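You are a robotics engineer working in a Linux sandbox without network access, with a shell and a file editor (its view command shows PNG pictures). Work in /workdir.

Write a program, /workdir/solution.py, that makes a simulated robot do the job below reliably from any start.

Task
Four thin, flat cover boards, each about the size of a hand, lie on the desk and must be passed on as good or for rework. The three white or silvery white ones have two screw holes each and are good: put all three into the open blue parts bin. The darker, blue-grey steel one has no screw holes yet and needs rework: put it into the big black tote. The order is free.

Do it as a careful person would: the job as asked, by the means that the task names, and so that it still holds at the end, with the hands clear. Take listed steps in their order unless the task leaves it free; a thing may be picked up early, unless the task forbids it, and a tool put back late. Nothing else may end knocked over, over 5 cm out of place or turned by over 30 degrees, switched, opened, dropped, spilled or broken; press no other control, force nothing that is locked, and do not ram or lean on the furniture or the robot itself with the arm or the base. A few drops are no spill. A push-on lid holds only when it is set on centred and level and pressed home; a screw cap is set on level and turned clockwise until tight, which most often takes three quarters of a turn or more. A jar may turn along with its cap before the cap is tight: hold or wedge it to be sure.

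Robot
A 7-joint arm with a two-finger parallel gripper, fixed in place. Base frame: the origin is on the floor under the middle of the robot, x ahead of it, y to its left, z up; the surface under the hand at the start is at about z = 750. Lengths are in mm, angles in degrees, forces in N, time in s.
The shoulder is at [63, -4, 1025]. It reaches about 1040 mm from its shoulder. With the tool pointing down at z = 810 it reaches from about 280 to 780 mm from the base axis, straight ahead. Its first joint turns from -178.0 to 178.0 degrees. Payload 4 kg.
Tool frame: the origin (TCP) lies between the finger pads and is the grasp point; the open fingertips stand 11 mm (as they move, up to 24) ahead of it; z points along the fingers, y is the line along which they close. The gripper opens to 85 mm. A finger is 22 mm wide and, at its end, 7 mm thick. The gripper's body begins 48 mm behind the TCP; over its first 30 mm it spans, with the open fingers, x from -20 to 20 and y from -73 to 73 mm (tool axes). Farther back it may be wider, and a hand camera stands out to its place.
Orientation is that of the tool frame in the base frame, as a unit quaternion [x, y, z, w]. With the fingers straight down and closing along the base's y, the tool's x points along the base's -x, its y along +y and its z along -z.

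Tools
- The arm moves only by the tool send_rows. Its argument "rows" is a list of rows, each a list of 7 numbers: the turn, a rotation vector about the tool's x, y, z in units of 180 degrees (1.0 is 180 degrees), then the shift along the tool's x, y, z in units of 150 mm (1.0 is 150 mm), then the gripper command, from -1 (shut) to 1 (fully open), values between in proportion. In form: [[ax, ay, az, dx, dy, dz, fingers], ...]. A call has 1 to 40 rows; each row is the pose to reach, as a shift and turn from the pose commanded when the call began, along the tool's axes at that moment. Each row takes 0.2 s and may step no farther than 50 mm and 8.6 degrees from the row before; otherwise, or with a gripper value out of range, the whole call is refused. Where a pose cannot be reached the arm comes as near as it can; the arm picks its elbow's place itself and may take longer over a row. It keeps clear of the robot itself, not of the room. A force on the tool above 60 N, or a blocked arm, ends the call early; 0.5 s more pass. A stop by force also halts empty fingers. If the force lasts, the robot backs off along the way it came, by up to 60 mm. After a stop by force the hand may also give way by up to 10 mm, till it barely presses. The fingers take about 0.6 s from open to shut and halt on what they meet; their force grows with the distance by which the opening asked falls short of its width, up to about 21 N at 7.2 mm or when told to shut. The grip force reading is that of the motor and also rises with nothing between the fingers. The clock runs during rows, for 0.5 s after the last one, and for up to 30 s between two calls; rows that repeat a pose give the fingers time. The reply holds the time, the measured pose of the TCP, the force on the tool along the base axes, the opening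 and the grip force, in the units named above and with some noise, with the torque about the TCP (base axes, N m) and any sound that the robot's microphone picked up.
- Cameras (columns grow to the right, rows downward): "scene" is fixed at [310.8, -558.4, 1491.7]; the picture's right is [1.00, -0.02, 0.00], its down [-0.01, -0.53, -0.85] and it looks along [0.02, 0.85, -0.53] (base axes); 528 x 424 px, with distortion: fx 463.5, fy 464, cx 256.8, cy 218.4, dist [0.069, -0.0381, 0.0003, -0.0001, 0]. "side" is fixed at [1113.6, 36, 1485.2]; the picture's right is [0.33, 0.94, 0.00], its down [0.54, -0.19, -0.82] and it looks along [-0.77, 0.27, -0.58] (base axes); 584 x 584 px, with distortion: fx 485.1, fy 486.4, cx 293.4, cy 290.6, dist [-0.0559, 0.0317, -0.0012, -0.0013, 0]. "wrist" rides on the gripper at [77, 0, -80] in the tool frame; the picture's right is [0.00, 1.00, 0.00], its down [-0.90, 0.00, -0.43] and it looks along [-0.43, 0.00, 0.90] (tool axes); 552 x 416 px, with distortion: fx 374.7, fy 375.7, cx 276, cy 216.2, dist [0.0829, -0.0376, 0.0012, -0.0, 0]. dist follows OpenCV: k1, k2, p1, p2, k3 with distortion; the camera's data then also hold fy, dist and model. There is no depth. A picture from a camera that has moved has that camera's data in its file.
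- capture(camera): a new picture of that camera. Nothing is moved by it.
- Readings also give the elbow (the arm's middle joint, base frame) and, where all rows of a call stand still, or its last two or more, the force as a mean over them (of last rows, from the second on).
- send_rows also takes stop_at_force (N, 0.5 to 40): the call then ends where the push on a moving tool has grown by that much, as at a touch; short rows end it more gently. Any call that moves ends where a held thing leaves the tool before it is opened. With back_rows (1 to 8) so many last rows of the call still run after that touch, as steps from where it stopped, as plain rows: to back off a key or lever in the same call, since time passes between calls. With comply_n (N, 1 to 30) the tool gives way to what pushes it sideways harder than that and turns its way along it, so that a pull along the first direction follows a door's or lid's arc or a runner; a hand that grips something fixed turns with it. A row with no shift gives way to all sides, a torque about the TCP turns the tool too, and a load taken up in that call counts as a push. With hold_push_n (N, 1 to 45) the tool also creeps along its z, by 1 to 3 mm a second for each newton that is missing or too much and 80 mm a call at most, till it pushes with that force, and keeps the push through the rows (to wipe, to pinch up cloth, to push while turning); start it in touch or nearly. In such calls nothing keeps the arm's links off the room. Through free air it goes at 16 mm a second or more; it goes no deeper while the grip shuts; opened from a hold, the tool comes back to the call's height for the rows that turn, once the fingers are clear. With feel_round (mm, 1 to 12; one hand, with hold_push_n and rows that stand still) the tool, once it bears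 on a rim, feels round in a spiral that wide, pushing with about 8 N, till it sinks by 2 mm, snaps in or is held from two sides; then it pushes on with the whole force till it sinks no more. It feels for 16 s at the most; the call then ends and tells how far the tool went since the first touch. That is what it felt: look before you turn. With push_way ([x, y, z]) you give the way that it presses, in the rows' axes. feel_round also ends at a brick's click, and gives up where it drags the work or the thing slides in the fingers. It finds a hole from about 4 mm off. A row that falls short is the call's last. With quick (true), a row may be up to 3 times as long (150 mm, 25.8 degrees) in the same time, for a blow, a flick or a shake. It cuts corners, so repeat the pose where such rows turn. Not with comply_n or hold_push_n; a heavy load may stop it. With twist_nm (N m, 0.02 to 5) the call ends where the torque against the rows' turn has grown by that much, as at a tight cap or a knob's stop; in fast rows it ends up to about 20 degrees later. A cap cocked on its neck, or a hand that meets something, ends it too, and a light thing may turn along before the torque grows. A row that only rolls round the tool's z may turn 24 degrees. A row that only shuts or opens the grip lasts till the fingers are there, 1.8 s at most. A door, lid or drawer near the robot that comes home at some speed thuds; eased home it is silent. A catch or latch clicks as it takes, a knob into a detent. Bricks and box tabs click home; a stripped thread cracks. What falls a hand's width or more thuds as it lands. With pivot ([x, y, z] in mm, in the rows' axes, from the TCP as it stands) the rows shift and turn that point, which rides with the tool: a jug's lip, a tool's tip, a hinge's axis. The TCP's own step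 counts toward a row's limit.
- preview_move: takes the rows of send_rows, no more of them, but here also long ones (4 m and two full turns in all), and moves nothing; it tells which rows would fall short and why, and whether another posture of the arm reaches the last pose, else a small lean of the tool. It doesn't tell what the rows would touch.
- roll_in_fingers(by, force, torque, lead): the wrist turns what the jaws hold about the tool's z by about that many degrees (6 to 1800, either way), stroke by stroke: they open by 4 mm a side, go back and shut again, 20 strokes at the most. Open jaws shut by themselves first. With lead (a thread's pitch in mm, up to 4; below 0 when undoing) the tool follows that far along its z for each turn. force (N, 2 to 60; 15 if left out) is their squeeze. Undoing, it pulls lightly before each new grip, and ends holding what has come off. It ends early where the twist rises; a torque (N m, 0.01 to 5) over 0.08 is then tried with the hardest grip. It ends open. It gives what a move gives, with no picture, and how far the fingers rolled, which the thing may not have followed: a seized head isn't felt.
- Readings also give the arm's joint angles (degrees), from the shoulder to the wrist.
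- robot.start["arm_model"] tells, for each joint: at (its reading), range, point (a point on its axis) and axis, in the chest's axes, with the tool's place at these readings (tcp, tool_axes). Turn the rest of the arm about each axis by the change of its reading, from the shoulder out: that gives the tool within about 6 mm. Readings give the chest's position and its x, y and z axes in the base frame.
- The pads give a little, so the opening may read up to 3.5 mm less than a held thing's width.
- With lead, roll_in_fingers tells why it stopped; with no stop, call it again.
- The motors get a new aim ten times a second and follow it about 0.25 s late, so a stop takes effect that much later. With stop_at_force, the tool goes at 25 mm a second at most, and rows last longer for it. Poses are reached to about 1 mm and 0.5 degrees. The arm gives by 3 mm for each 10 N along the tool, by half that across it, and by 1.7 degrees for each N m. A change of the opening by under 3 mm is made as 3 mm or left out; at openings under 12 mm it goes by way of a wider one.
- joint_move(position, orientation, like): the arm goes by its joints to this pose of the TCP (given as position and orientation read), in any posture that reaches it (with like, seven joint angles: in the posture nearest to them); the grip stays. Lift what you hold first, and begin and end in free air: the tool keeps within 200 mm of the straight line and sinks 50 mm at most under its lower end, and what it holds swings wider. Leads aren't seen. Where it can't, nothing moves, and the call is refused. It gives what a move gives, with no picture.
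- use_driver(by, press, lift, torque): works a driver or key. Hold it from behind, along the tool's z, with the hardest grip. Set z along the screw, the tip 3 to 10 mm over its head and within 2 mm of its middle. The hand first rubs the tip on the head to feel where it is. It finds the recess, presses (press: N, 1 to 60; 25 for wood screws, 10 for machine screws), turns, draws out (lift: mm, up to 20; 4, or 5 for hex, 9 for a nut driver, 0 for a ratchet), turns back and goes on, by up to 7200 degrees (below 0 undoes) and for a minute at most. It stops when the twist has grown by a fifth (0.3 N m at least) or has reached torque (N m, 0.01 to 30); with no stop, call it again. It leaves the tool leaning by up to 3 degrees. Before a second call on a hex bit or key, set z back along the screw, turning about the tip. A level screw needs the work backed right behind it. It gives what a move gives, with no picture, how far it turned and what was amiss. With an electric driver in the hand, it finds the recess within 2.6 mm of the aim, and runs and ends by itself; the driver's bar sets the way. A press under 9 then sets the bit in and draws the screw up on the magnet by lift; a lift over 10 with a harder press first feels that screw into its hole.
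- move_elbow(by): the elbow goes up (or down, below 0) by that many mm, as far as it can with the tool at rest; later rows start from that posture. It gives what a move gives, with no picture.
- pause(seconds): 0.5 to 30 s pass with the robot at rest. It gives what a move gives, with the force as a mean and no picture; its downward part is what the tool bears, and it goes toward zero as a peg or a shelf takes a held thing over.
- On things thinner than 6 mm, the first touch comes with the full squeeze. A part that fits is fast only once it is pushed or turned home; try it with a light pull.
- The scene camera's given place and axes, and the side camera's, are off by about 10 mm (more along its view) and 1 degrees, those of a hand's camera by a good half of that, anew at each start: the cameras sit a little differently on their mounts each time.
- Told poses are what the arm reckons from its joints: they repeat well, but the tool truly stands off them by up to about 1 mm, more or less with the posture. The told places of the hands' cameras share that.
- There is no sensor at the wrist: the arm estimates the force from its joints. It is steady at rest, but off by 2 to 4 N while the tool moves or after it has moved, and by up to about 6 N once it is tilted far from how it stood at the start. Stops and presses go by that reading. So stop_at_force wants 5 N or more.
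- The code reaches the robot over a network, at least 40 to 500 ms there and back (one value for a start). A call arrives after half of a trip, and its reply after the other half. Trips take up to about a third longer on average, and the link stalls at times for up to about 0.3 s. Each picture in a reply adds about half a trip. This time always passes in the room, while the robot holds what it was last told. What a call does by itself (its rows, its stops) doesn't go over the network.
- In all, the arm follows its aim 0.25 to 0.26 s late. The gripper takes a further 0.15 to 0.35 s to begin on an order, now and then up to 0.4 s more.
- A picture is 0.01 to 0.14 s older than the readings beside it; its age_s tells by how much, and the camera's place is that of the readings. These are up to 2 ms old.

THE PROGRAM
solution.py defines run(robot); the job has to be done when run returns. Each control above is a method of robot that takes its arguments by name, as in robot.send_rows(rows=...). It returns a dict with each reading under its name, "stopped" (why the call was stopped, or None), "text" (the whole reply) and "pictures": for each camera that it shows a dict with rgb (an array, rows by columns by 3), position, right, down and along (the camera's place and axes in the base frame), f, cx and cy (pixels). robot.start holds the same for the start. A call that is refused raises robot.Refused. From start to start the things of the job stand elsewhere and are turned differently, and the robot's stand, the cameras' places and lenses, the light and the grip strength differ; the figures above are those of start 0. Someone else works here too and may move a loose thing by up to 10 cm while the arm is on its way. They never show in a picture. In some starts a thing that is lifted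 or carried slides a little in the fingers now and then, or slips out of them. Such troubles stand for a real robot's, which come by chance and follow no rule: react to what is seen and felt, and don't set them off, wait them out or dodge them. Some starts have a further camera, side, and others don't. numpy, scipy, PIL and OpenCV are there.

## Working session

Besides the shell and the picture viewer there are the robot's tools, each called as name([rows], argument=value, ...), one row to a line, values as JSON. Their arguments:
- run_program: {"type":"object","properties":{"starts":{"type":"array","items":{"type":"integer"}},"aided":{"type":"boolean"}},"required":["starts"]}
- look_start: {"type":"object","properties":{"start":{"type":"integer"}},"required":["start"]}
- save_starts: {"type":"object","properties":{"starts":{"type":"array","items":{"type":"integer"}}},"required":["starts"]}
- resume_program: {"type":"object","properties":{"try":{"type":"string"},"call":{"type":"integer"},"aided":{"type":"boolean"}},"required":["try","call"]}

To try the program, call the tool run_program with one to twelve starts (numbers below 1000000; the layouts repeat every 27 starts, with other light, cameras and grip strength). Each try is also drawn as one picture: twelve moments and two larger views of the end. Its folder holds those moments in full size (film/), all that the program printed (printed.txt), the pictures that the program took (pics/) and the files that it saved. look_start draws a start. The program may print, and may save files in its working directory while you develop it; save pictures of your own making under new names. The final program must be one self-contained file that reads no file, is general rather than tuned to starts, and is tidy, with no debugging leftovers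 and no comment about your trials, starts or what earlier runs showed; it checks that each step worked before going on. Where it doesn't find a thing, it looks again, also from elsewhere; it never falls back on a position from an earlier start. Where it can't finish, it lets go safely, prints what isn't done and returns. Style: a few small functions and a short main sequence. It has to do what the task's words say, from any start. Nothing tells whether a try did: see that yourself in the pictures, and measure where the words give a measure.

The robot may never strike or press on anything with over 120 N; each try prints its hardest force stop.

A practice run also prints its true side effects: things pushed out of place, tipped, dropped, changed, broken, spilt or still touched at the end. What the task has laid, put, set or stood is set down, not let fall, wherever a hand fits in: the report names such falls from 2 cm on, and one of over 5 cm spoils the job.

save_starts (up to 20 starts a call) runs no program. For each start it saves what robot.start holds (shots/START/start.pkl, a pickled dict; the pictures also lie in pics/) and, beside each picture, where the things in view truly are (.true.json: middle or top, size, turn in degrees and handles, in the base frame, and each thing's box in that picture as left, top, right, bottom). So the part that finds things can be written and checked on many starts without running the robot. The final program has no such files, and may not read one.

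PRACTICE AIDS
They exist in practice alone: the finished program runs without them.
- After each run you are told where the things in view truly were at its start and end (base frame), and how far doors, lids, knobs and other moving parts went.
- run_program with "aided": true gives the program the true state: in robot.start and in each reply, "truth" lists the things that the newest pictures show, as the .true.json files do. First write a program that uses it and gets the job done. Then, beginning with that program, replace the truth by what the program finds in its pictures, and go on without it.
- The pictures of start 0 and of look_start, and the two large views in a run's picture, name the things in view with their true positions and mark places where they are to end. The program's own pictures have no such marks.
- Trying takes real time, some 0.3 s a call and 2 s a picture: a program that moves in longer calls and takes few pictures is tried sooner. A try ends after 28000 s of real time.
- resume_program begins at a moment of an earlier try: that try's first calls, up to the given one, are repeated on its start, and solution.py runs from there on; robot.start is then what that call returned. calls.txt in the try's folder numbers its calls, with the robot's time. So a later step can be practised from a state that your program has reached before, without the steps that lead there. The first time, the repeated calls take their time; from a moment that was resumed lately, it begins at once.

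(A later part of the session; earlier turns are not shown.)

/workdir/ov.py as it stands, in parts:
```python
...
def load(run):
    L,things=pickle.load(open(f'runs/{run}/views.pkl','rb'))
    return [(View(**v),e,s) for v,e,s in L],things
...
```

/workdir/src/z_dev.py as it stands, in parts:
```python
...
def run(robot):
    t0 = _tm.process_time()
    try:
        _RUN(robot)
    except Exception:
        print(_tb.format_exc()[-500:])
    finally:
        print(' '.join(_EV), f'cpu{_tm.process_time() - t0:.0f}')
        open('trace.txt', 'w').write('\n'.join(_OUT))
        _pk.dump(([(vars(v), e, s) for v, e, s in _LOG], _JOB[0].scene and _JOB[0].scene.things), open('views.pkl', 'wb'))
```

run_program(starts=[135,136,139,140,141,144,146,147])

```text
start 135: the program ran to its end; ended at 200 s after 131 calls; force stops 0; side effects: none; picture: runs/019_start135/film.png
truly, at the start (base frame, mm): blank cover plate middle [281.0, 260.0, 752.0], turned 72.0 degrees; cover plates bin middle [689.0, 194.0, 795.0], turned -135.0 degrees; steel blank plate middle [381.0, 467.0, 751.0], turned -134.0 degrees; black storage tote middle [39.0, 668.0, 835.0], turned -132.0 degrees; blank cover plate middle [506.0, 375.0, 752.0], turned 166.0 degrees; blank cover plate middle [408.0, 175.0, 752.0], turned -112.0 degrees; purple cordless drill direction switch middle [602.0, 45.0, 975.0], turned to 20.0 degrees (shut -20.0, open 20.0); purple cordless drill chuck middle [519.0, 114.0, 943.0], turned to -0.0 degrees (shut 0.0, open 360.0); purple cordless drill trigger middle [571.0, 71.0, 901.0], slid to -0.0 (shut 0.0, open 8.0); purple cordless drill middle [585.0, 60.0, 883.0], turned -130.0 degrees; drill battery pack middle [582.0, 61.0, 772.0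], turned -130.0 degrees
truly, at the end (base frame, mm): blank cover plate middle [281.0, 260.0, 752.0], turned 72.0 degrees; cover plates bin middle [689.0, 194.0, 795.0], turned -135.0 degrees; steel blank plate middle [381.0, 467.0, 751.0], turned -134.0 degrees; black storage tote middle [39.0, 668.0, 835.0], turned -132.0 degrees; blank cover plate middle [506.0, 375.0, 752.0], turned 166.0 degrees; blank cover plate middle [408.0, 175.0, 752.0], turned -112.0 degrees; heat shrink sleeve middle [229.0, 468.0, 752.0], turned -77.0 degrees; heat shrink sleeve middle [217.0, 452.0, 752.0], turned -73.0 degrees; black test lead middle [230.0, 509.0, 752.0]; heat shrink sleeve middle [162.0, 496.0, 752.0], turned -47.0 degrees; heat shrink sleeve middle [241.0, 484.0, 752.0], turned -81.0 degrees; heat shrink sleeve middle [174.0, 512.0, 752.0], turned -51.0 degrees; heat shrink sleeve middle [205.0, 436.0, 752.0], turned -69.0 degrees; heat shrink sleeve middle [150.0, 479.0, 752.0], turned -43.0 degrees; heat shrink sleeve middle [186.0, 528.0, 752.0], turned -55.0 degrees; heat shrink sleeve middle [198.0, 544.0, 752.0], turned -59.0 degrees
truly, parts that move: purple cordless drill direction switch turns from -20 (shut) to 20 (open) degrees: 20 at the start, 20 to 20 on the way, 20 at the end; purple cordless drill chuck turns from 0 (shut) to 360 (open) degrees: -0 at the start, -0 to -0 on the way, -0 at the end; purple cordless drill trigger slides from 0 (shut) to 8 (open) mm: -0 at the start, -0 to -0 on the way, -0 at the end; stubby impact driver chuck turns from 0 (shut) to 360 (open) degrees: -0 at the start, -0 to -0 on the way, -0 at the end; monitor power key slides from 0 (shut) to 3 (open) mm: -0 at the start, -0 to -0 on the way, -0 at the end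; small spray bottle trigger turns from 0 (shut) to 20 (open) degrees: -0 at the start, -0 to -0 on the way, -0 at the end
Not done: 3 board(s) not seen into the bin.
Not done: 1 board(s) not seen into the tote.
short[271 411 1122] short[251 424 1122] short[232 434 1120] short[221 439 1120] short[398 451 1164] short[396 452 1164] short[393 454 1166] short[392 455 1166] short[377 468 1170] short[375 468 1171] short[364 476 1173] short[362 477 1173] short[360 477 1173] short[360 477 1175] short[360 478 1175] short[359 478 1176] short[206 482 1111] short[201 483 1112] short[196 484 1112] short[193 486 1113] short[187 488 1115] short[181 489 1116] short[175 491 1116] short[170 491 1118] short[169 493 1120] short[167 494 1122] short[166 495 1124] short[165 495 1124] short[165 496 1127] short[165 498 1129] short[166 498 1131] short[165 500 1134] short[165 501 1136] short[164 502 1137] short[164 502 1138] short[163 502 1139] short[166 501 1140] short[167 501 1141] short[168 500 1142] short[169 500 1142] survey short[170 500 1144] short[170 500 1145] short[170 500 1145] short[170 500 1145] short[170 500 1145] short[172 499 1146] short[172 499 1146] short[174 499 1146] short[174 498 1147] short[175 497 1148] short[175 497 1148] short[176 497 1147] short[177 496 1148] short[176 496 1149] short[178 495 1149] short[178 494 1150] short[178 494 1150] short[179 494 1150] short[179 494 1150] short[179 493 1150] short[180 493 1150] short[181 492 1150] short[182 492 1152] short[182 492 1152] short[182 492 1152] short[182 492 1152] short[182 492 1152] short[182 492 1152] short[182 492 1152] short[183 491 1152] short[183 492 1152] short[184 488 1153] short[184 489 1153] short[185 488 1154] short[185 488 1154] short[185 488 1154] short[186 488 1155] short[186 487 1155] short[186 488 1155] short[186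 487 1155] short[187 487 1156] short[191 484 1157] short[191 484 1157] short[193 482 1157] short[193 482 1158] short[194 482 1159] short[194 482 1160] short[194 482 1160] short[196 480 1160] short[197 479 1161] short[198 479 1162] short[199 479 1163] cpu55

start 136: the program ran to its end; ended at 355 s after 168 calls; force stops 0; side effects: none; picture: runs/019_start136/film.png
truly, at the start (base frame, mm): blank cover plate middle [283.0, 396.0, 752.0], turned -135.0 degrees; cover plates bin middle [689.0, 265.0, 795.0], turned -135.0 degrees; steel blank plate middle [352.0, 503.0, 751.0], turned 39.0 degrees; black storage tote middle [39.0, 739.0, 835.0], turned -132.0 degrees; blank cover plate middle [446.0, 409.0, 752.0], turned -86.0 degrees; blank cover plate middle [363.0, 272.0, 752.0], turned -107.0 degrees; purple cordless drill chuck middle [519.0, 185.0, 943.0], turned to -0.0 degrees (shut 0.0, open 360.0); purple cordless drill direction switch middle [602.0, 116.0, 975.0], turned to 20.0 degrees (shut -20.0, open 20.0); purple cordless drill trigger middle [571.0, 141.0, 901.0], slid to -0.0 (shut 0.0, open 8.0); purple cordless drill middle [585.0, 130.0, 883.0], turned -130.0 degrees; drill battery pack middle [582.0, 132.0, 772.0], turned -130.0 degrees
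truly, at the end (base frame, mm): blank cover plate middle [692.0, 264.0, 766.0], turned -135.0 degrees; cover plates bin middle [691.0, 266.0, 795.0], turned -135.0 degrees; steel blank plate middle [43.0, 745.0, 758.0], turned -44.0 degrees; black storage tote middle [39.0, 739.0, 835.0], turned -132.0 degrees; blank cover plate middle [694.0, 265.0, 756.0], turned -135.0 degrees; blank cover plate middle [695.0, 263.0, 761.0], turned -135.0 degrees; purple cordless drill direction switch middle [602.0, 116.0, 975.0], turned to 20.0 degrees (shut -20.0, open 20.0); purple cordless drill chuck middle [519.0, 185.0, 943.0], turned to -0.0 degrees (shut 0.0, open 360.0); purple cordless drill trigger middle [571.0, 141.0, 901.0], slid to -0.0 (shut 0.0, open 8.0); purple cordless drill middle [585.0, 130.0, 883.0], turned -130.0 degrees; camera monitor middle [698.0, 493.0, 1000.0], turned -45.0 degrees; drill battery pack middle [582.0, 132.0, 772.0], turned -130.0 degrees; monitor power key middle [916.0, 244.0, 833.0], slid to -0.0 (shut 0.0, open 3.0); bit wallet middle [863.0, 113.0, 761.0], turned -127.0 degrees; black tape roll middle [721.0, -28.0, 765.0], turned -135.0 degrees; stubby impact driver middle [993.0, 45.0, 883.0], turned -125.0 degrees
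truly, parts that move: purple cordless drill chuck turns from 0 (shut) to 360 (open) degrees: -0 at the start, -0 to -0 on the way, -0 at the end; purple cordless drill direction switch turns from -20 (shut) to 20 (open) degrees: 20 at the start, 20 to 20 on the way, 20 at the end; purple cordless drill trigger slides from 0 (shut) to 8 (open) mm: -0 at the start, -0 to -0 on the way, -0 at the end; telephone one key slides from 0 (shut) to 3 (open) mm: -0 at the start, -0 to -0 on the way, -0 at the end; telephone four key slides from 0 (shut) to 3 (open) mm: -0 at the start, -0 to -0 on the way, -0 at the end; telephone seven key slides from 0 (shut) to 3 (open) mm: -0 at the start, -0 to -0 on the way, -0 at the end; telephone two key slides from 0 (shut) to 3 (open) mm: -0 at the start, -0 to -0 on the way, -0 at the end; telephone five key slides from 0 (shut) to 3 (open) mm: -0 at the start, -0 to -0 on the way, -0 at the end
Not done: 1 board(s) not seen into the bin.
survey picks LOST[306 510 878] NOPUT picks LOST[14.8 761 782] put9 c0.92 pickw put0 c0.22 pickw put6 c1.21 pickw LOST[307 372 793] pickw LOST[306 370 793] pickw put10 c0.88 cpu64

start 139: the program ran to its end; ended at 284 s after 139 calls; force stops 0; side effects: sleeve tipped; sleeve was pushed out of place; picture: runs/019_start139/film.png
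truly, at the start (base frame, mm): blank cover plate middle [293.0, 434.0, 752.0], turned 167.0 degrees; cover plates bin middle [725.0, 301.0, 795.0], turned -135.0 degrees; steel blank plate middle [433.0, 543.0, 751.0], turned 28.0 degrees; black storage tote middle [74.0, 774.0, 835.0], turned -132.0 degrees; blank cover plate middle [552.0, 486.0, 752.0], turned -19.0 degrees; blank cover plate middle [462.0, 239.0, 752.0], turned -61.0 degrees; purple cordless drill chuck middle [555.0, 221.0, 943.0], turned to -0.0 degrees (shut 0.0, open 360.0); purple cordless drill direction switch middle [638.0, 151.0, 975.0], turned to 20.0 degrees (shut -20.0, open 20.0); purple cordless drill trigger middle [607.0, 177.0, 901.0], slid to -0.0 (shut 0.0, open 8.0); purple cordless drill middle [620.0, 166.0, 883.0], turned -130.0 degrees
truly, at the end (base frame, mm): blank cover plate middle [726.0, 302.0, 761.0], turned 44.0 degrees; cover plates bin middle [725.0, 301.0, 795.0], turned -135.0 degrees; steel blank plate middle [95.0, 752.0, 758.0], turned 136.0 degrees; black storage tote middle [74.0, 775.0, 835.0], turned -132.0 degrees; blank cover plate middle [729.0, 302.0, 756.0], turned -135.0 degrees; blank cover plate middle [726.0, 300.0, 766.0], turned -135.0 degrees; purple cordless drill chuck middle [555.0, 221.0, 943.0], turned to -0.0 degrees (shut 0.0, open 360.0); camera monitor middle [734.0, 529.0, 1000.0], turned -45.0 degrees; heat shrink sleeve middle [279.0, 549.0, 752.0], turned -77.0 degrees; heat shrink sleeve middle [283.0, 579.0, 752.0], turned -74.0 degrees; purple cordless drill direction switch middle [638.0, 151.0, 975.0], turned to 20.0 degrees (shut -20.0, open 20.0); heat shrink sleeve middle [253.0, 557.0, 752.0], turned -73.0 degrees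; heat shrink sleeve middle [241.0, 539.0, 752.0], turned -69.0 degrees; black test lead middle [265.0, 614.0, 752.0]; purple cordless drill middle [620.0, 166.0, 883.0], turned -130.0 degrees; heat shrink sleeve middle [221.0, 634.0, 752.0], turned -55.0 degrees
truly, parts that move: purple cordless drill chuck turns from 0 (shut) to 360 (open) degrees: -0 at the start, -0 to -0 on the way, -0 at the end; purple cordless drill direction switch turns from -20 (shut) to 20 (open) degrees: 20 at the start, 20 to 20 on the way, 20 at the end; purple cordless drill trigger slides from 0 (shut) to 8 (open) mm: -0 at the start, -0 to -0 on the way, -0 at the end; telephone one key slides from 0 (shut) to 3 (open) mm: -0 at the start, -0 to -0 on the way, -0 at the end; telephone four key slides from 0 (shut) to 3 (open) mm: -0 at the start, -0 to -0 on the way, -0 at the end; telephone seven key slides from 0 (shut) to 3 (open) mm: -0 at the start, -0 to -0 on the way, -0 at the end; stubby impact driver chuck turns from 0 (shut) to 360 (open) degrees: -0 at the start, -0 to -0 on the way, -0 at the end; monitor power key slides from 0 (shut) to 3 (open) mm: -0 at the start, -0 to -0 on the way, -0 at the end
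survey MISSs picks LOST[390 588 927] NOPUT picks LOST[162 702 1044] NOPUT picks LOST[74 780 784] put11 c0.87 pickw put1 c1.27 pickw put6 c1.24 slide pickw put10 c1.27 cpu43

start 140: the program ran to its end; ended at 319 s after 147 calls; force stops 0; side effects: none; picture: runs/019_start140/film.png
truly, at the start (base frame, mm): blank cover plate middle [215.0, 339.0, 752.0], turned -177.0 degrees; cover plates bin middle [654.0, 230.0, 795.0], turned -135.0 degrees; steel blank plate middle [346.0, 463.0, 751.0], turned -178.0 degrees; black storage tote middle [3.0, 704.0, 835.0], turned -132.0 degrees; blank cover plate middle [496.0, 398.0, 752.0], turned -174.0 degrees; blank cover plate middle [382.0, 310.0, 752.0], turned -53.0 degrees; purple cordless drill chuck middle [484.0, 150.0, 943.0], turned to -0.0 degrees (shut 0.0, open 360.0); purple cordless drill direction switch middle [567.0, 80.0, 975.0], turned to 20.0 degrees (shut -20.0, open 20.0); purple cordless drill middle [549.0, 95.0, 883.0], turned -130.0 degrees
truly, at the end (base frame, mm): blank cover plate middle [656.0, 229.0, 766.0], turned -134.0 degrees; cover plates bin middle [654.0, 230.0, 795.0], turned -135.0 degrees; steel blank plate middle [10.0, 696.0, 758.0], turned 137.0 degrees; black storage tote middle [3.0, 704.0, 835.0], turned -132.0 degrees; blank cover plate middle [656.0, 228.0, 761.0], turned -136.0 degrees; blank cover plate middle [658.0, 226.0, 756.0], turned -134.0 degrees; purple cordless drill chuck middle [484.0, 150.0, 943.0], turned to -0.0 degrees (shut 0.0, open 360.0); camera monitor middle [663.0, 458.0, 1000.0], turned -45.0 degrees; purple cordless drill direction switch middle [567.0, 80.0, 975.0], turned to 20.0 degrees (shut -20.0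, open 20.0); heat shrink sleeve middle [206.0, 520.0, 752.0], turned -81.0 degrees; heat shrink sleeve middle [194.0, 503.0, 752.0], turned -77.0 degrees; heat shrink sleeve middle [182.0, 487.0, 752.0], turned -73.0 degrees; heat shrink sleeve middle [170.0, 471.0, 752.0], turned -69.0 degrees; purple cordless drill middle [549.0, 95.0, 883.0], turned -130.0 degrees; black test lead middle [195.0, 544.0, 752.0]; heat shrink sleeve middle [151.0, 564.0, 752.0], turned -55.0 degrees
truly, parts that move: purple cordless drill chuck turns from 0 (shut) to 360 (open) degrees: -0 at the start, -0 to -0 on the way, -0 at the end; purple cordless drill direction switch turns from -20 (shut) to 20 (open) degrees: 20 at the start, 20 to 20 on the way, 20 at the end; telephone one key slides from 0 (shut) to 3 (open) mm: -0 at the start, -0 to -0 on the way, -0 at the end; telephone two key slides from 0 (shut) to 3 (open) mm: -0 at the start, -0 to -0 on the way, -0 at the end; telephone five key slides from 0 (shut) to 3 (open) mm: -0 at the start, -0 to -0 on the way, -0 at the end; telephone three key slides from 0 (shut) to 3 (open) mm: -0 at the start, -0 to -0 on the way, -0 at the end; telephone six key slides from 0 (shut) to 3 (open) mm: -0 at the start, -0 to -0 on the way, -0 at the end; telephone nine key slides from 0 (shut) to 3 (open) mm: -0 at the start, -0 to -0 on the way, -0 at the end
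survey picks NOPUT LOST[314 460 772] put6 survey LOST[316 458 764] picks put3 c0.89 pickw LOST[355 289 793] pickw put0 c1.33 pickw put5 c1.29 pickw put10 c1.26 cpu56

start 141: the program ran to its end; ended at 400 s after 164 calls; force stops 0; side effects: none; picture: runs/019_start141/film.png
truly, at the start (base frame, mm): blank cover plate middle [350.0, 441.0, 752.0], turned 157.0 degrees; cover plates bin middle [725.0, 301.0, 795.0], turned -135.0 degrees; steel blank plate middle [430.0, 584.0, 751.0], turned -145.0 degrees; black storage tote middle [74.0, 774.0, 835.0], turned -132.0 degrees; blank cover plate middle [567.0, 420.0, 752.0], turned 128.0 degrees; blank cover plate middle [468.0, 311.0, 752.0], turned -43.0 degrees; purple cordless drill chuck middle [555.0, 221.0, 943.0], turned to -0.0 degrees (shut 0.0, open 360.0); purple cordless drill direction switch middle [638.0, 151.0, 975.0], turned to 20.0 degrees (shut -20.0, open 20.0); purple cordless drill trigger middle [607.0, 177.0, 901.0], slid to -0.0 (shut 0.0, open 8.0); purple cordless drill middle [620.0, 166.0, 883.0], turned -130.0 degrees; drill battery pack middle [618.0, 168.0, 772.0], turned -130.0 degrees
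truly, at the end (base frame, mm): blank cover plate middle [729.0, 296.0, 756.0], turned 44.0 degrees; cover plates bin middle [725.0, 301.0, 795.0], turned -135.0 degrees; steel blank plate middle [76.0, 779.0, 758.0], turned 135.0 degrees; black storage tote middle [74.0, 774.0, 835.0], turned -132.0 degrees; blank cover plate middle [729.0, 295.0, 766.0], turned 45.0 degrees; blank cover plate middle [729.0, 296.0, 761.0], turned -134.0 degrees; purple cordless drill chuck middle [555.0, 221.0, 943.0], turned to -0.0 degrees (shut 0.0, open 360.0); camera monitor middle [734.0, 529.0, 1000.0], turned -45.0 degrees; purple cordless drill direction switch middle [638.0, 151.0, 975.0], turned to 20.0 degrees (shut -20.0, open 20.0); heat shrink sleeve middle [276.0, 590.0, 752.0], turned -81.0 degrees; heat shrink sleeve middle [264.0, 574.0, 752.0], turned -77.0 degrees; heat shrink sleeve middle [252.0, 558.0, 752.0], turned -73.0 degrees; heat shrink sleeve middle [240.0, 542.0, 752.0], turned -69.0 degrees; purple cordless drill middle [620.0, 166.0, 883.0], turned -130.0 degrees; black test lead middle [265.0, 615.0, 752.0]; heat shrink sleeve middle [221.0, 634.0, 752.0], turned -55.0 degrees
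truly, parts that move: purple cordless drill chuck turns from 0 (shut) to 360 (open) degrees: -0 at the start, -0 to -0 on the way, -0 at the end; purple cordless drill direction switch turns from -20 (shut) to 20 (open) degrees: 20 at the start, 20 to 20 on the way, 20 at the end; purple cordless drill trigger slides from 0 (shut) to 8 (open) mm: -0 at the start, -0 to -0 on the way, -0 at the end; telephone one key slides from 0 (shut) to 3 (open) mm: -0 at the start, -0 to -0 on the way, -0 at the end; telephone four key slides from 0 (shut) to 3 (open) mm: -0 at the start, -0 to -0 on the way, -0 at the end; telephone seven key slides from 0 (shut) to 3 (open) mm: -0 at the start, -0 to -0 on the way, -0 at the end; telephone two key slides from 0 (shut) to 3 (open) mm: -0 at the start, -0 to -0 on the way, -0 at the end; telephone star key slides from 0 (shut) to 3 (open) mm: -0 at the start, -0 to -0 on the way, -0 at the end
survey picks NOPUT short[404 561 865] short[402 563 838] put3 short[-276 370 1179] short[-277 370 1179] short[-278 370 1179] short[-278 370 1179] short[-254 363 1145] short[-254 364 1145] short[-254 364 1145] short[-255 364 1145] NOSURVEY picks LOST[50 794 787] put14 c0.96 pickw put0 c1.26 slide pickw put5 c1.28 slide pickw put10 c1.29 cpu63

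start 144: the program ran to its end; ended at 326 s after 249 calls; force stops 0; side effects: none; picture: runs/019_start144/film.png
truly, at the start (base frame, mm): blank cover plate middle [293.0, 329.0, 752.0], turned -147.0 degrees; cover plates bin middle [725.0, 230.0, 795.0], turned -135.0 degrees; steel blank plate middle [420.0, 480.0, 751.0], turned 96.0 degrees; black storage tote middle [74.0, 704.0, 835.0], turned -132.0 degrees; blank cover plate middle [554.0, 369.0, 752.0], turned -78.0 degrees; blank cover plate middle [435.0, 243.0, 752.0], turned 41.0 degrees; purple cordless drill chuck middle [555.0, 150.0, 943.0], turned to -0.0 degrees (shut 0.0, open 360.0); purple cordless drill direction switch middle [638.0, 80.0, 975.0], turned to 20.0 degrees (shut -20.0, open 20.0); purple cordless drill trigger middle [607.0, 106.0, 901.0], slid to -0.0 (shut 0.0, open 8.0); purple cordless drill middle [620.0, 95.0, 883.0], turned -130.0 degrees
truly, at the end (base frame, mm): blank cover plate middle [293.0, 329.0, 752.0], turned -147.0 degrees; cover plates bin middle [725.0, 230.0, 795.0], turned -135.0 degrees; steel blank plate middle [420.0, 480.0, 751.0], turned 96.0 degrees; black storage tote middle [74.0, 704.0, 835.0], turned -132.0 degrees; blank cover plate middle [554.0, 369.0, 752.0], turned -78.0 degrees; blank cover plate middle [407.0, 233.0, 752.0], turned 41.0 degrees; purple cordless drill chuck middle [555.0, 150.0, 943.0], turned to -0.0 degrees (shut 0.0, open 360.0); camera monitor middle [734.0, 458.0, 1000.0], turned -45.0 degrees; heat shrink sleeve middle [252.0, 487.0, 752.0], turned -73.0 degrees; heat shrink sleeve middle [264.0, 504.0, 752.0], turned -77.0 degrees; heat shrink sleeve middle [240.0, 471.0,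 752.0], turned -69.0 degrees; heat shrink sleeve middle [276.0, 520.0, 752.0], turned -81.0 degrees; purple cordless drill direction switch middle [638.0, 80.0, 975.0], turned to 20.0 degrees (shut -20.0, open 20.0); black test lead middle [265.0, 544.0, 752.0]; purple cordless drill middle [620.0, 95.0, 883.0], turned -130.0 degrees; heat shrink sleeve middle [197.0, 531.0, 752.0], turned -47.0 degrees
truly, parts that move: purple cordless drill chuck turns from 0 (shut) to 360 (open) degrees: -0 at the start, -0 to -0 on the way, -0 at the end; purple cordless drill direction switch turns from -20 (shut) to 20 (open) degrees: 20 at the start, 20 to 20 on the way, 20 at the end; purple cordless drill trigger slides from 0 (shut) to 8 (open) mm: -0 at the start, -0 to -0 on the way, -0 at the end; stubby impact driver chuck turns from 0 (shut) to 360 (open) degrees: -0 at the start, -0 to -0 on the way, -0 at the end; monitor power key slides from 0 (shut) to 3 (open) mm: -0 at the start, -0 to -0 on the way, -0 at the end
1162] short[450 422 1162] short[450 422 1162] MISSw turn[450 422 1162] short[450 422 1162] short[450 421 1162] short[451 420 1163] short[451 420 1163] short[452 419 1163] short[452 419 1163] short[452 419 1163] short[452 419 1163] MISSw turn[452 419 1163] short[452 419 1163] short[451 418 1163] short[452 417 1163] short[452 417 1163] short[452 417 1163] short[452 417 1163] short[452 417 1163] short[452 417 1163] MISSw turn[452 416 1163] short[452 415 1163] short[453 414 1164] short[453 413 1164] short[453 413 1163] short[454 412 1164] short[454 411 1164] short[454 411 1166] short[454 410 1165] MISSw turn[455 410 1166] short[455 410 1166] short[456 409 1166] short[456 409 1166] short[457 408 1166] short[456 408 1166] short[456 408 1166] short[456 408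 1166] short[457 408 1167] MISSw turn[457 407 1167] short[457 407 1167] short[458 406 1167] short[458 405 1167] short[459 404 1167] short[459 403 1168] short[459 403 1168] short[460 402 1168] short[460 401 1168] MISSw turn[460 401 1167] short[460 400 1168] short[460 400 1167] short[458 397 1165] short[453 389 1156] short[454 386 1156] short[454 384 1155] short[455 384 1154] short[455 383 1155] short[455 383 1154] slide short[454 382 1154] short[454 381 1153] short[433 313 1068] short[435 312 1068] short[435 312 1068] short[435 312 1068] short[435 311 1069] slide short[435 311 1069] short[470 355 1069] short[470 355 1070] short[471 354 1068] short[471 354 1068] short[471 354 1070] slide short[469 351 1071] short[317 335 1063] short[317 335 1064] short[317 335 1064] short[317 335 1064] short[318 335 1065] slide short[412 376 1071] short[412 376 1071] short[412 376 1071] short[412 376 1071] short[412 376 1071] slide short[432 313 1068] short[432 313 1068] short[432 313 1068] short[432 313 1068] short[432 313 1068] slide short[432 313 1068] short[468 355 1067] short[468 355 1067] short[468 355 1067] short[468 355 1067] short[469 355 1068] slide short[467 354 1069] short[318 335 1064] short[318 335 1064] short[317 335 1064] short[318 335 1065] short[318 335 1066] slide short[410 376 1071] short[410 376 1072] short[410 376 1071] short[410 376 1072] short[410 376 1072] slide slide short[465 355 1067] short[465 355 1068] short[465 355 1068] short[467 354 1069] short[468 354 1069] slide short[460 351 1072] short[316 334 1064] short[316 334 1064] short[316 334 1064] short[316 334 1064] short[317 333 1065] slide short[407 376 1070] short[406 376 1070] short[407 375 1071] short[407 375 1071] short[407 375 1072] slide cpu77

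start 146: the program ran to its end; ended at 365 s after 151 calls; force stops 0; side effects: none; picture: runs/019_start146/film.png
truly, at the start (base frame, mm): blank cover plate middle [334.0, 375.0, 752.0], turned 58.0 degrees; cover plates bin middle [689.0, 265.0, 795.0], turned -135.0 degrees; steel blank plate middle [359.0, 475.0, 751.0], turned 137.0 degrees; black storage tote middle [39.0, 739.0, 835.0], turned -132.0 degrees; blank cover plate middle [523.0, 406.0, 752.0], turned 74.0 degrees; blank cover plate middle [445.0, 229.0, 752.0], turned -162.0 degrees; purple cordless drill chuck middle [519.0, 185.0, 943.0], turned to -0.0 degrees (shut 0.0, open 360.0); purple cordless drill direction switch middle [602.0, 116.0, 975.0], turned to 20.0 degrees (shut -20.0, open 20.0); purple cordless drill middle [585.0, 130.0, 883.0], turned -130.0 degrees; camera monitor middle [698.0, 493.0, 1000.0], turned -45.0 degrees
truly, at the end (base frame, mm): blank cover plate middle [694.0, 265.0, 756.0], turned 44.0 degrees; cover plates bin middle [689.0, 265.0, 795.0], turned -135.0 degrees; steel blank plate middle [31.0, 747.0, 758.0], turned 138.0 degrees; black storage tote middle [39.0, 739.0, 835.0], turned -132.0 degrees; blank cover plate middle [715.0, 243.0, 761.0], turned 44.0 degrees; blank cover plate middle [692.0, 266.0, 766.0], turned -135.0 degrees; purple cordless drill direction switch middle [602.0, 116.0, 975.0], turned to 20.0 degrees (shut -20.0, open 20.0); purple cordless drill chuck middle [519.0, 185.0, 943.0], turned to -0.0 degrees (shut 0.0, open 360.0); purple cordless drill middle [585.0, 130.0, 883.0], turned -130.0 degrees; camera monitor middle [698.0, 493.0, 1000.0], turned -45.0 degrees; drill battery pack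 middle [582.0, 132.0, 772.0], turned -130.0 degrees; stubby impact driver chuck middle [934.0, 87.0, 943.0], turned to -0.0 degrees (shut 0.0, open 360.0); monitor power key middle [916.0, 244.0, 833.0], slid to -0.0 (shut 0.0, open 3.0); bit wallet middle [863.0, 113.0, 761.0], turned -127.0 degrees; black tape roll middle [721.0, -28.0, 765.0], turned -135.0 degrees; stubby impact driver middle [993.0, 46.0, 883.0], turned -125.0 degrees
truly, parts that move: purple cordless drill chuck turns from 0 (shut) to 360 (open) degrees: -0 at the start, -0 to -0 on the way, -0 at the end; purple cordless drill direction switch turns from -20 (shut) to 20 (open) degrees: 20 at the start, 20 to 20 on the way, 20 at the end; stubby impact driver chuck turns from 0 (shut) to 360 (open) degrees: -0 at the start, -0 to -0 on the way, -0 at the end; monitor power key slides from 0 (shut) to 3 (open) mm: -0 at the start, -0 to -0 on the way, -0 at the end; stubby impact driver direction switch turns from -20 (shut) to 20 (open) degrees: 20 at the start, 20 to 20 on the way, 20 at the end; stubby impact driver trigger slides from 0 (shut) to 8 (open) mm: -0 at the start, -0 to -0 on the way, -0 at the end; telephone two key slides from 0 (shut) to 3 (open) mm: -0 at the start, -0 to -0 on the way, -0 at the end; telephone one key slides from 0 (shut) to 3 (open) mm: -0 at the start, -0 to -0 on the way, -0 at the end
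Not done: 1 board(s) not seen into the bin.
survey MISSs picks put0 c0.87 pickw put1 c1.26 pickw put4 c1.15 slide pickw put10 c0.26 cpu67

start 147: the program ran to its end; ended at 280 s after 123 calls; force stops 0; side effects: none; picture: runs/019_start147/film.png
truly, at the start (base frame, mm): blank cover plate middle [396.0, 438.0, 752.0], turned -8.0 degrees; cover plates bin middle [760.0, 265.0, 795.0], turned -135.0 degrees; steel blank plate middle [488.0, 530.0, 751.0], turned -45.0 degrees; black storage tote middle [109.0, 739.0, 835.0], turned -132.0 degrees; blank cover plate middle [615.0, 413.0, 752.0], turned -14.0 degrees; blank cover plate middle [520.0, 236.0, 752.0], turned -73.0 degrees
truly, at the end (base frame, mm): blank cover plate middle [764.0, 262.0, 756.0], turned -135.0 degrees; cover plates bin middle [760.0, 265.0, 795.0], turned -135.0 degrees; steel blank plate middle [99.0, 748.0, 758.0], turned -42.0 degrees; black storage tote middle [109.0, 739.0, 835.0], turned -132.0 degrees; blank cover plate middle [761.0, 262.0, 761.0], turned 45.0 degrees; blank cover plate middle [762.0, 263.0, 766.0], turned -135.0 degrees; purple cordless drill chuck middle [590.0, 185.0, 943.0], turned to -0.0 degrees (shut 0.0, open 360.0); camera monitor middle [769.0, 493.0, 1000.0], turned -45.0 degrees; purple cordless drill direction switch middle [673.0, 116.0, 975.0], turned to 20.0 degrees (shut -20.0, open 20.0); heat shrink sleeve middle [312.0, 555.0, 752.0], turned -81.0 degrees; heat shrink sleeve middle [300.0, 539.0, 752.0], turned -77.0 degrees; heat shrink sleeve middle [288.0, 523.0, 752.0], turned -73.0 degrees; heat shrink sleeve middle [276.0, 506.0, 752.0], turned -69.0 degrees; black test lead middle [301.0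, 580.0, 752.0]; purple cordless drill middle [655.0, 130.0, 883.0], turned -130.0 degrees; heat shrink sleeve middle [257.0, 599.0, 752.0], turned -55.0 degrees
truly, parts that move: telephone one key slides from 0 (shut) to 3 (open) mm: -0 at the start, -0 to -0 on the way, -0 at the end; telephone two key slides from 0 (shut) to 3 (open) mm: -0 at the start, -0 to -0 on the way, -0 at the end; purple cordless drill chuck turns from 0 (shut) to 360 (open) degrees: -0 at the start, -0 to -0 on the way, -0 at the end; purple cordless drill direction switch turns from -20 (shut) to 20 (open) degrees: 20 at the start, 20 to 20 on the way, 20 at the end; stubby impact driver chuck turns from 0 (shut) to 360 (open) degrees: -0 at the start, -0 to -0 on the way, -0 at the end; monitor power key slides from 0 (shut) to 3 (open) mm: -0 at the start, -0 to -0 on the way, -0 at the end; telephone three key slides from 0 (shut) to 3 (open) mm: -0 at the start, -0 to -0 on the way, -0 at the end; telephone six key slides from 0 (shut) to 3 (open) mm: -0 at the start, -0 to -0 on the way, -0 at the end
survey MISSs pickw put2 c1.30 pickw put6 c1.30 slide picks put0 c0.91 slide pickw put12 c1.16 cpu42
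```

```bash
cd /workdir && sed -i "s/print(' '.join(_EV), /print(' '.join(_EV)[:420], /" src/z_dev.py; head -14 runs/019_start135/trace.txt | cut -c1-330; echo; head -24 runs/019_start144/trace.txt | cut -c1-250; head -5 runs/019_start135/calls.txt | cut -c1-300; python - <<'E'
import pickle,glob,numpy as np
for i in range(27):
    s=pickle.load(open(f'/workdir/shots/{i}/start.pkl','rb')); print(i,np.round(s['position']).astype(int).tolist(),np.round(s['joint angles']).astype(int).tolist(),end='; ') if i<10 else 0
print([(j['range']) for j in s['arm_model']['joints']] if 'joints' in s['arm_model'] else s['arm_model'])
E
```

```text
   go 1 [437 4.4 1144 180 0.00] -> [437 4.4 1144] [0.00 0.00 0.00] 85 0.10 1.10 
   go 1 [35 504 1110 93 -35] -> [271 411 1122] [0.60 -1.00 -0.10] 85 0.10 5.7 
   TEXT [176 -35 89 84 20.6 77 40] [out of reach, approached as far as the arm can: row 13 (row 13: joint 1 at its end (1 is at the shoulder); short by 29.0 mm and 3.0 degrees)]
   go 1 [35 504 1110 93 -35] -> [251 424 1122] [0.00 -1.80 0.30] 85 0.10 6.8 
   TEXT [176 -33 89 87 19.3 72 36] [out of reach, approached as far as the arm can: row 1 (row 1: joint 1 at its end (1 is at the shoulder); short by 13.0 mm and 1.0 degrees)]
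   go 1 [35 504 1110 93 -35] -> [232 434 1120] [-0.40 -1.90 -0.30] 85 0.20 7.9 
   TEXT [175 -30 90 89 16.3 68 34] [out of reach, approached as far as the arm can: row 1 (row 1: joint 1 at its end (1 is at the shoulder); short by 12.0 mm and 1.0 degrees)]
   go 1 [35 504 1110 93 -35] -> [221 439 1120] [0.00 -1.10 -0.60] 85 0.00 9.0 
   TEXT [175 -27.0 93 91 12.5 65 34] [out of reach, approached as far as the arm can: row 1 (row 1: joint 1 at its end (1 is at the shoulder); short by 24.0 mm and 2.0 degrees)]
look 0 [] [0.00 0.00 0.00 0.00 0.00 0.00]
   go 1 [274 457 1110 65 -35] -> [275 456 1110] [0.30 -1.50 1.10] 85 0.10 13.4 
look 1 [s(374,463,46 s0.78)] [0.00 0.00 0.00 0.00 0.00 0.00]
   go 1 [464 303 1110 37 -35] -> [464 302 1110] [-0.60 1.00 0.80] 85 0.00 17.8 
look 2 [w(498,372,76 s1.18)] [0.74 0.70 -8.8 0.16 -0.08 0.02]

   go 1 [376 17.6 1162 180 0.00] -> [376 17.6 1162] [-0.10 0.00 0.10] 85 0.20 1.00 
   go 1 [80 504 1110 88 -35] -> [161 473 1118] [0.00 0.90 -0.50] 85 0.00 5.6 
   TEXT [175 -16.5 91 99 9.1 50 14.8] [out of reach, approached as far as the arm can: row 15 (row 15: joint 1 at its end (1 is at the shoulder); short by 13.0 mm and 2.0 degrees)]
   go 1 [80 504 1110 88 -35] -> [158 474 1118] [0.20 0.60 -0.30] 85 0.10 6.4 
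   TEXT [176 -15.9 91 99 8.9 50 14.1] [out of reach, approached as far as the arm can: row 1 (row 1: joint 1 at its end (1 is at the shoulder); short by 25.0 mm and 3.0 degrees)]
   go 1 [80 504 1110 88 -35] -> [149 479 1120] [-0.30 1.90 -2.3] 85 0.10 7.3 
   TEXT [175 -14.2 90 100 7.9 48 12.3] [out of reach, approached as far as the arm can: row 1 (row 1: joint 1 at its end (1 is at the shoulder); short by 19.0 mm and 3.0 degrees)]
   go 1 [80 504 1110 88 -35] -> [144 481 1120] [0.60 0.80 -2.9] 85 0.10 8.2 
   TEXT [176 -13.2 91 100 7.6 47 10.9] [out of reach, approached as far as the arm can: row 1 (row 1: joint 1 at its end (1 is at the shoulder); short by 31.0 mm and 4.0 degrees)]
look 0 [] [0.00 0.00 0.00 0.00 0.00 0.00]
   go 1 [314 436 1110 60 -35] -> [314 436 1110] [1.30 0.60 0.40] 85 0.10 11.6 
look 1 [s(414,484,96 s0.67)] [0.00 0.00 0.00 0.00 0.00 0.00]
   go 1 [489 266 1110 32 -35] -> [488 265 1111] [1.00 2.8 0.70] 85 0.00 15.4 
look 2 [w(434,249,131 s1.27) w(550,373,12 s1.17)] [4.7 2.5 -8.9 0.36 -0.21 0.06]
  locate drill [(603,104) 137 0.34]
   go 1 [553 95 1122 10.9 -30] -> [552 95 1123] [1.70 0.90 -3.4] 85 0.10 20.7 
look 3 [w(546,366,12 s1.19)] [4.9 0.49 -9.0 0.30 -0.32 -0.60]
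  locate drill [(615,93) 140 0.40]
   go 1 [590 49 1122 60 -30] -> [590 50 1121] [2.1 -0.10 -2.7] 85 0.00 25.1 
look 4 [w(557,364,12 s1.17) w(438,239,130 s0.88)] [6.0 -2.8 -9.5 -0.04 0.24 -0.21]
  locate drill [(619,95) 139 0.45]
inspect drill [(603,104) 137 0.34] drill[(619,95) 139]
  locate bin [(726,225) 134 0.62]
   go 1 [632 193 1130 18.7 -35] -> [631 195 1131] [1.10 0.00 -1.10] 85 0.00 31 
1 1.1 s send_rows
2 1.5 s capture
3 5.7 s send_rows
4 6.8 s send_rows
5 7.9 s send_rows
0 [377, 265, 1148] [37, 14, -4, 72, 1, 94, 140]; 1 [262, 372, 1110] [61, 15, -1, 77, 0, 88, 119]; 2 [376, 22, 1144] [108, -25, 72, 90, 24, 98, 145]; 3 [362, 101, 1230] [13, 3, -6, 70, 0, 107, 162]; 4 [100, 363, 1110] [83, 7, 0, 87, 0, 86, 96]; 5 [183, 329, 1166] [70, 5, 1, 79, 0, 96, 111]; 6 [146, 347, 1175] [78, 6, 3, 76, 0, 98, 104]; 7 [60, 372, 1110] [89, 8, 0, 86, 0, 86, 90]; 8 [-15, 376, 1110] [94, 10, -8, 84, 1, 86, 77]; 9 [454, 78, 1110] [-35, 26, -73, 80, 25, 92, 144]; {'at': [86.29, 9.76, -11.32, 69.44, 1.96, 100.93, 82.9], 'range': [[-175.0, 175.0], [-126.0, 126.0], [-175.0, 175.0], [2.0, 145.0], [-175.0, 175.0], [-117.0, 117.0], [-175.0, 175.0]], 'point': [[60.0, 0.0, -128.4], [65.4, -0.3, 0.0], [74.0, 34.8, 207.3], [70.0, 69.6, 414.9], [38.5, 271.8, 454.8], [25.5, 375.0, 475.0], [25.3, 375.1, 307.6]], 'axis': [[0.0, 0.0, 1.0], [-0.9979, 0.0646, 0.0], [-0.011, -0.1691, -0.9855], [-0.991, -0.1296, 0.0333], [0.121, -0.9742, -0.1906], [-0.9924, -0.1232, -0.0003], [-0.0002, -0.001, 1.0]], 'slides': [False, False, False, False, False, False, False], 'tcp': [25.4, 375.2, 165.5], 'tool_axes': [[-1.0, 0.0004, -0.0002], [0.0004, 1.0, 0.001], [0.0002, 0.001, -1.0]]}
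```

```bash
cd /workdir && for n in 140 141 139 136; do echo == $n; awk '/^pick True grip\(s/{c=7} c-->0' runs/019_start$n/trace.txt | grep -v -E "berth|TEXT|^look" | cut -c1-125 | head -17; done; for n in 135 136 139 140 141 146 147; do grep -h -A1 "^pick True" runs/019_start$n/trace.txt | grep go | awk '{print $(NF-2),$(NF-1)}' | head -1; done
```

```text
== 140
pick True grip(s(346,461,3 s0.50) f0 o32 w80 m49)
   go 1 [315 460 795 2.9 0.00] -> [315 458 792] [-1.20 -0.90 -3.4] 70 26.2 65 
   go 4 [-10.9 715 980 -42 0.00] -> [-11.9 716 980] [-1.40 -1.00 -1.60] 70 25.5 70 
   go 1 [-10.9 715 798 -42 0.00] -> [-11.1 716 868] [-0.90 0.90 -1.10] 70 25.2 76 stopped in row 27: the force on the tool ch
   go 1 [-11.1 716 766 -42 0.00] -> [-11.2 715 868] [-1.00 -0.60 -2.0] 70 25.6 78 stopped in row 4: the force on the tool cha
   go 1 [-11.2 715 766 -42 0.00] -> [-11.4 715 866] [-1.30 0.80 -1.60] 70 26.2 79 stopped in row 4: the force on the tool cha
pick True grip(s(348,458,3 s0.46) f0 o32 w80 m49)
   go 1 [316 458 795 3.0 0.00] -> [315 458 792] [-1.60 0.00 -1.20] 70 25.7 161 
   go 4 [-11.6 715 980 -43 0.00] -> [-13.1 714 979] [-1.80 1.80 -1.80] 70 25.4 167 
   go 1 [-11.6 715 798 -43 0.00] -> [-13.0 718 863] [-1.20 0.70 -1.70] 70 25.7 173 stopped in row 28: the force on the tool c
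   go 1 [-13.0 718 766 -43 0.00] -> [-13.9 718 862] [0.50 -0.60 -2.3] 70 25.7 174 stopped in row 4: the force on the tool cha
   go 1 [-13.9 718 766 -43 0.00] -> [-13.2 719 779] [-1.20 -0.10 1.60] 59 0.10 180 stopped in row 24: the force on the tool c
== 141
pick True grip(s(430,582,35 s0.58) f0 o32 w80 m50)
   go 1 [404 563 795 35 0.00] -> [402 562 792] [0.80 -2.0 -2.1] 70 19.9 68 
   go 4 [49 794 980 -42 0.00] -> [48 792 980] [1.70 -1.00 -1.60] 70 19.8 74 
   go 1 [49 794 798 -42 0.00] -> [50 795 878] [0.50 -1.00 -1.00] 70 19.4 80 stopped in row 25: the force on the tool changed 
   go 1 [50 795 766 -42 0.00] -> [48 794 878] [1.60 -1.70 1.30] 70 19.9 82 stopped in row 3: the force on the tool changed by
   go 1 [48 794 766 -42 0.00] -> [49 793 877] [1.40 -0.40 0.50] 70 20.0 83 stopped in row 5: the force on the tool changed by
pick True grip(s(430,582,35 s0.63) f0 o32 w80 m50)
   go 1 [405 563 795 35 0.00] -> [404 563 792] [0.50 0.00 -1.50] 70 20.1 205 
   go 4 [49 794 980 -42 0.00] -> [51 795 982] [2.2 -0.50 -1.30] 70 19.9 211 
   go 1 [49 794 798 -42 0.00] -> [48 794 799] [1.70 -1.10 1.90] 70 20.4 219 
   go 1 [49 794 766 -42 0.00] -> [50 794 787] [3.1 -0.60 1.60] 58 0.10 221 stopped in row 4: the held thing left the tool; th
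== 139
pick True grip(s(485,599,28 s0.54) f0 o32 w80 m46)
   go 1 [456 584 795 27.8 0.00] -> [456 584 792] [0.30 1.40 -2.1] 70 32 73 
   go 4 [52 799 980 -43 0.00] -> [390 588 927] [-1.00 0.60 1.30] 58 0.00 75 stopped in row 6: the held thing left the tool; t
put False [52 799 773 -43 0.00] [390 588 927]
   go 3 [390 588 1060 27.8 0.00] -> [391 587 1060] [-1.10 1.70 0.50] 58 0.10 77 
pick True grip(s(420,584,178 s0.55) f180 o32 w80 m49)
   go 1 [389 585 795 -1.63 0.00] -> [388 585 793] [-0.50 0.60 -1.70] 70 32 92 
   go 4 [52 799 980 -43 0.00] -> [162 702 1044] [-2.0 1.30 0.70] 58 0.10 96 stopped in row 15: the held thing left the tool; 
put False [52 799 773 -43 0.00] [162 702 1044]
   go 3 [162 702 1060 -23.4 0.00] -> [162 702 1060] [0.60 1.40 1.60] 58 0.00 97 
pick True grip(s(281,496,58 s0.46) f0 o-32 w80 m36)
   go 1 [296 525 795 58 0.00] -> [297 524 790] [-0.10 0.30 -1.60] 70 32 114 
   go 4 [74 779 980 138 0.00] -> [74 780 980] [-1.00 3.3 -1.60] 70 31 120 
   go 1 [74 779 798 138 0.00] -> [73 777 798] [-0.90 3.7 3.7] 70 32 128 
   go 1 [74 779 766 138 0.00] -> [74 780 784] [0.00 1.80 2.2] 58 0.20 129 stopped in row 5: the held thing left the tool; the
== 136
pick True grip(s(351,504,39 s0.58) f0 o32 w80 m50)
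   go 1 [326 484 795 39 0.00] -> [324 484 792] [1.50 2.8 -4.8] 70 38 66 
   go 4 [14.8 761 980 -42 0.00] -> [306 510 878] [-1.00 2.5 -0.30] 58 0.00 68 stopped in row 4: the held thing left the tool;
put False [14.8 761 773 -42 0.00] [306 510 878]
   go 3 [306 510 1060 39 0.00] -> [306 510 1060] [0.00 3.3 -0.40] 58 0.00 70 
pick True grip(s(347,508,44 s0.63) f0 o32 w80 m50)
   go 1 [324 486 795 44 0.00] -> [323 486 792] [-0.80 2.2 -4.7] 70 38 85 
   go 4 [14.8 761 980 -42 0.00] -> [15.1 762 981] [-1.60 3.6 -1.80] 70 38 91 
   go 1 [14.8 761 798 -42 0.00] -> [15.2 761 798] [-0.40 3.1 -3.4] 70 38 99 
   go 1 [14.8 761 766 -42 0.00] -> [14.8 761 782] [-0.70 2.9 -1.80] 58 0.00 101 stopped in row 5: the held thing left the too
70 38
70 32
70 26.2
70 19.9
70 25.8
70 26.0
```

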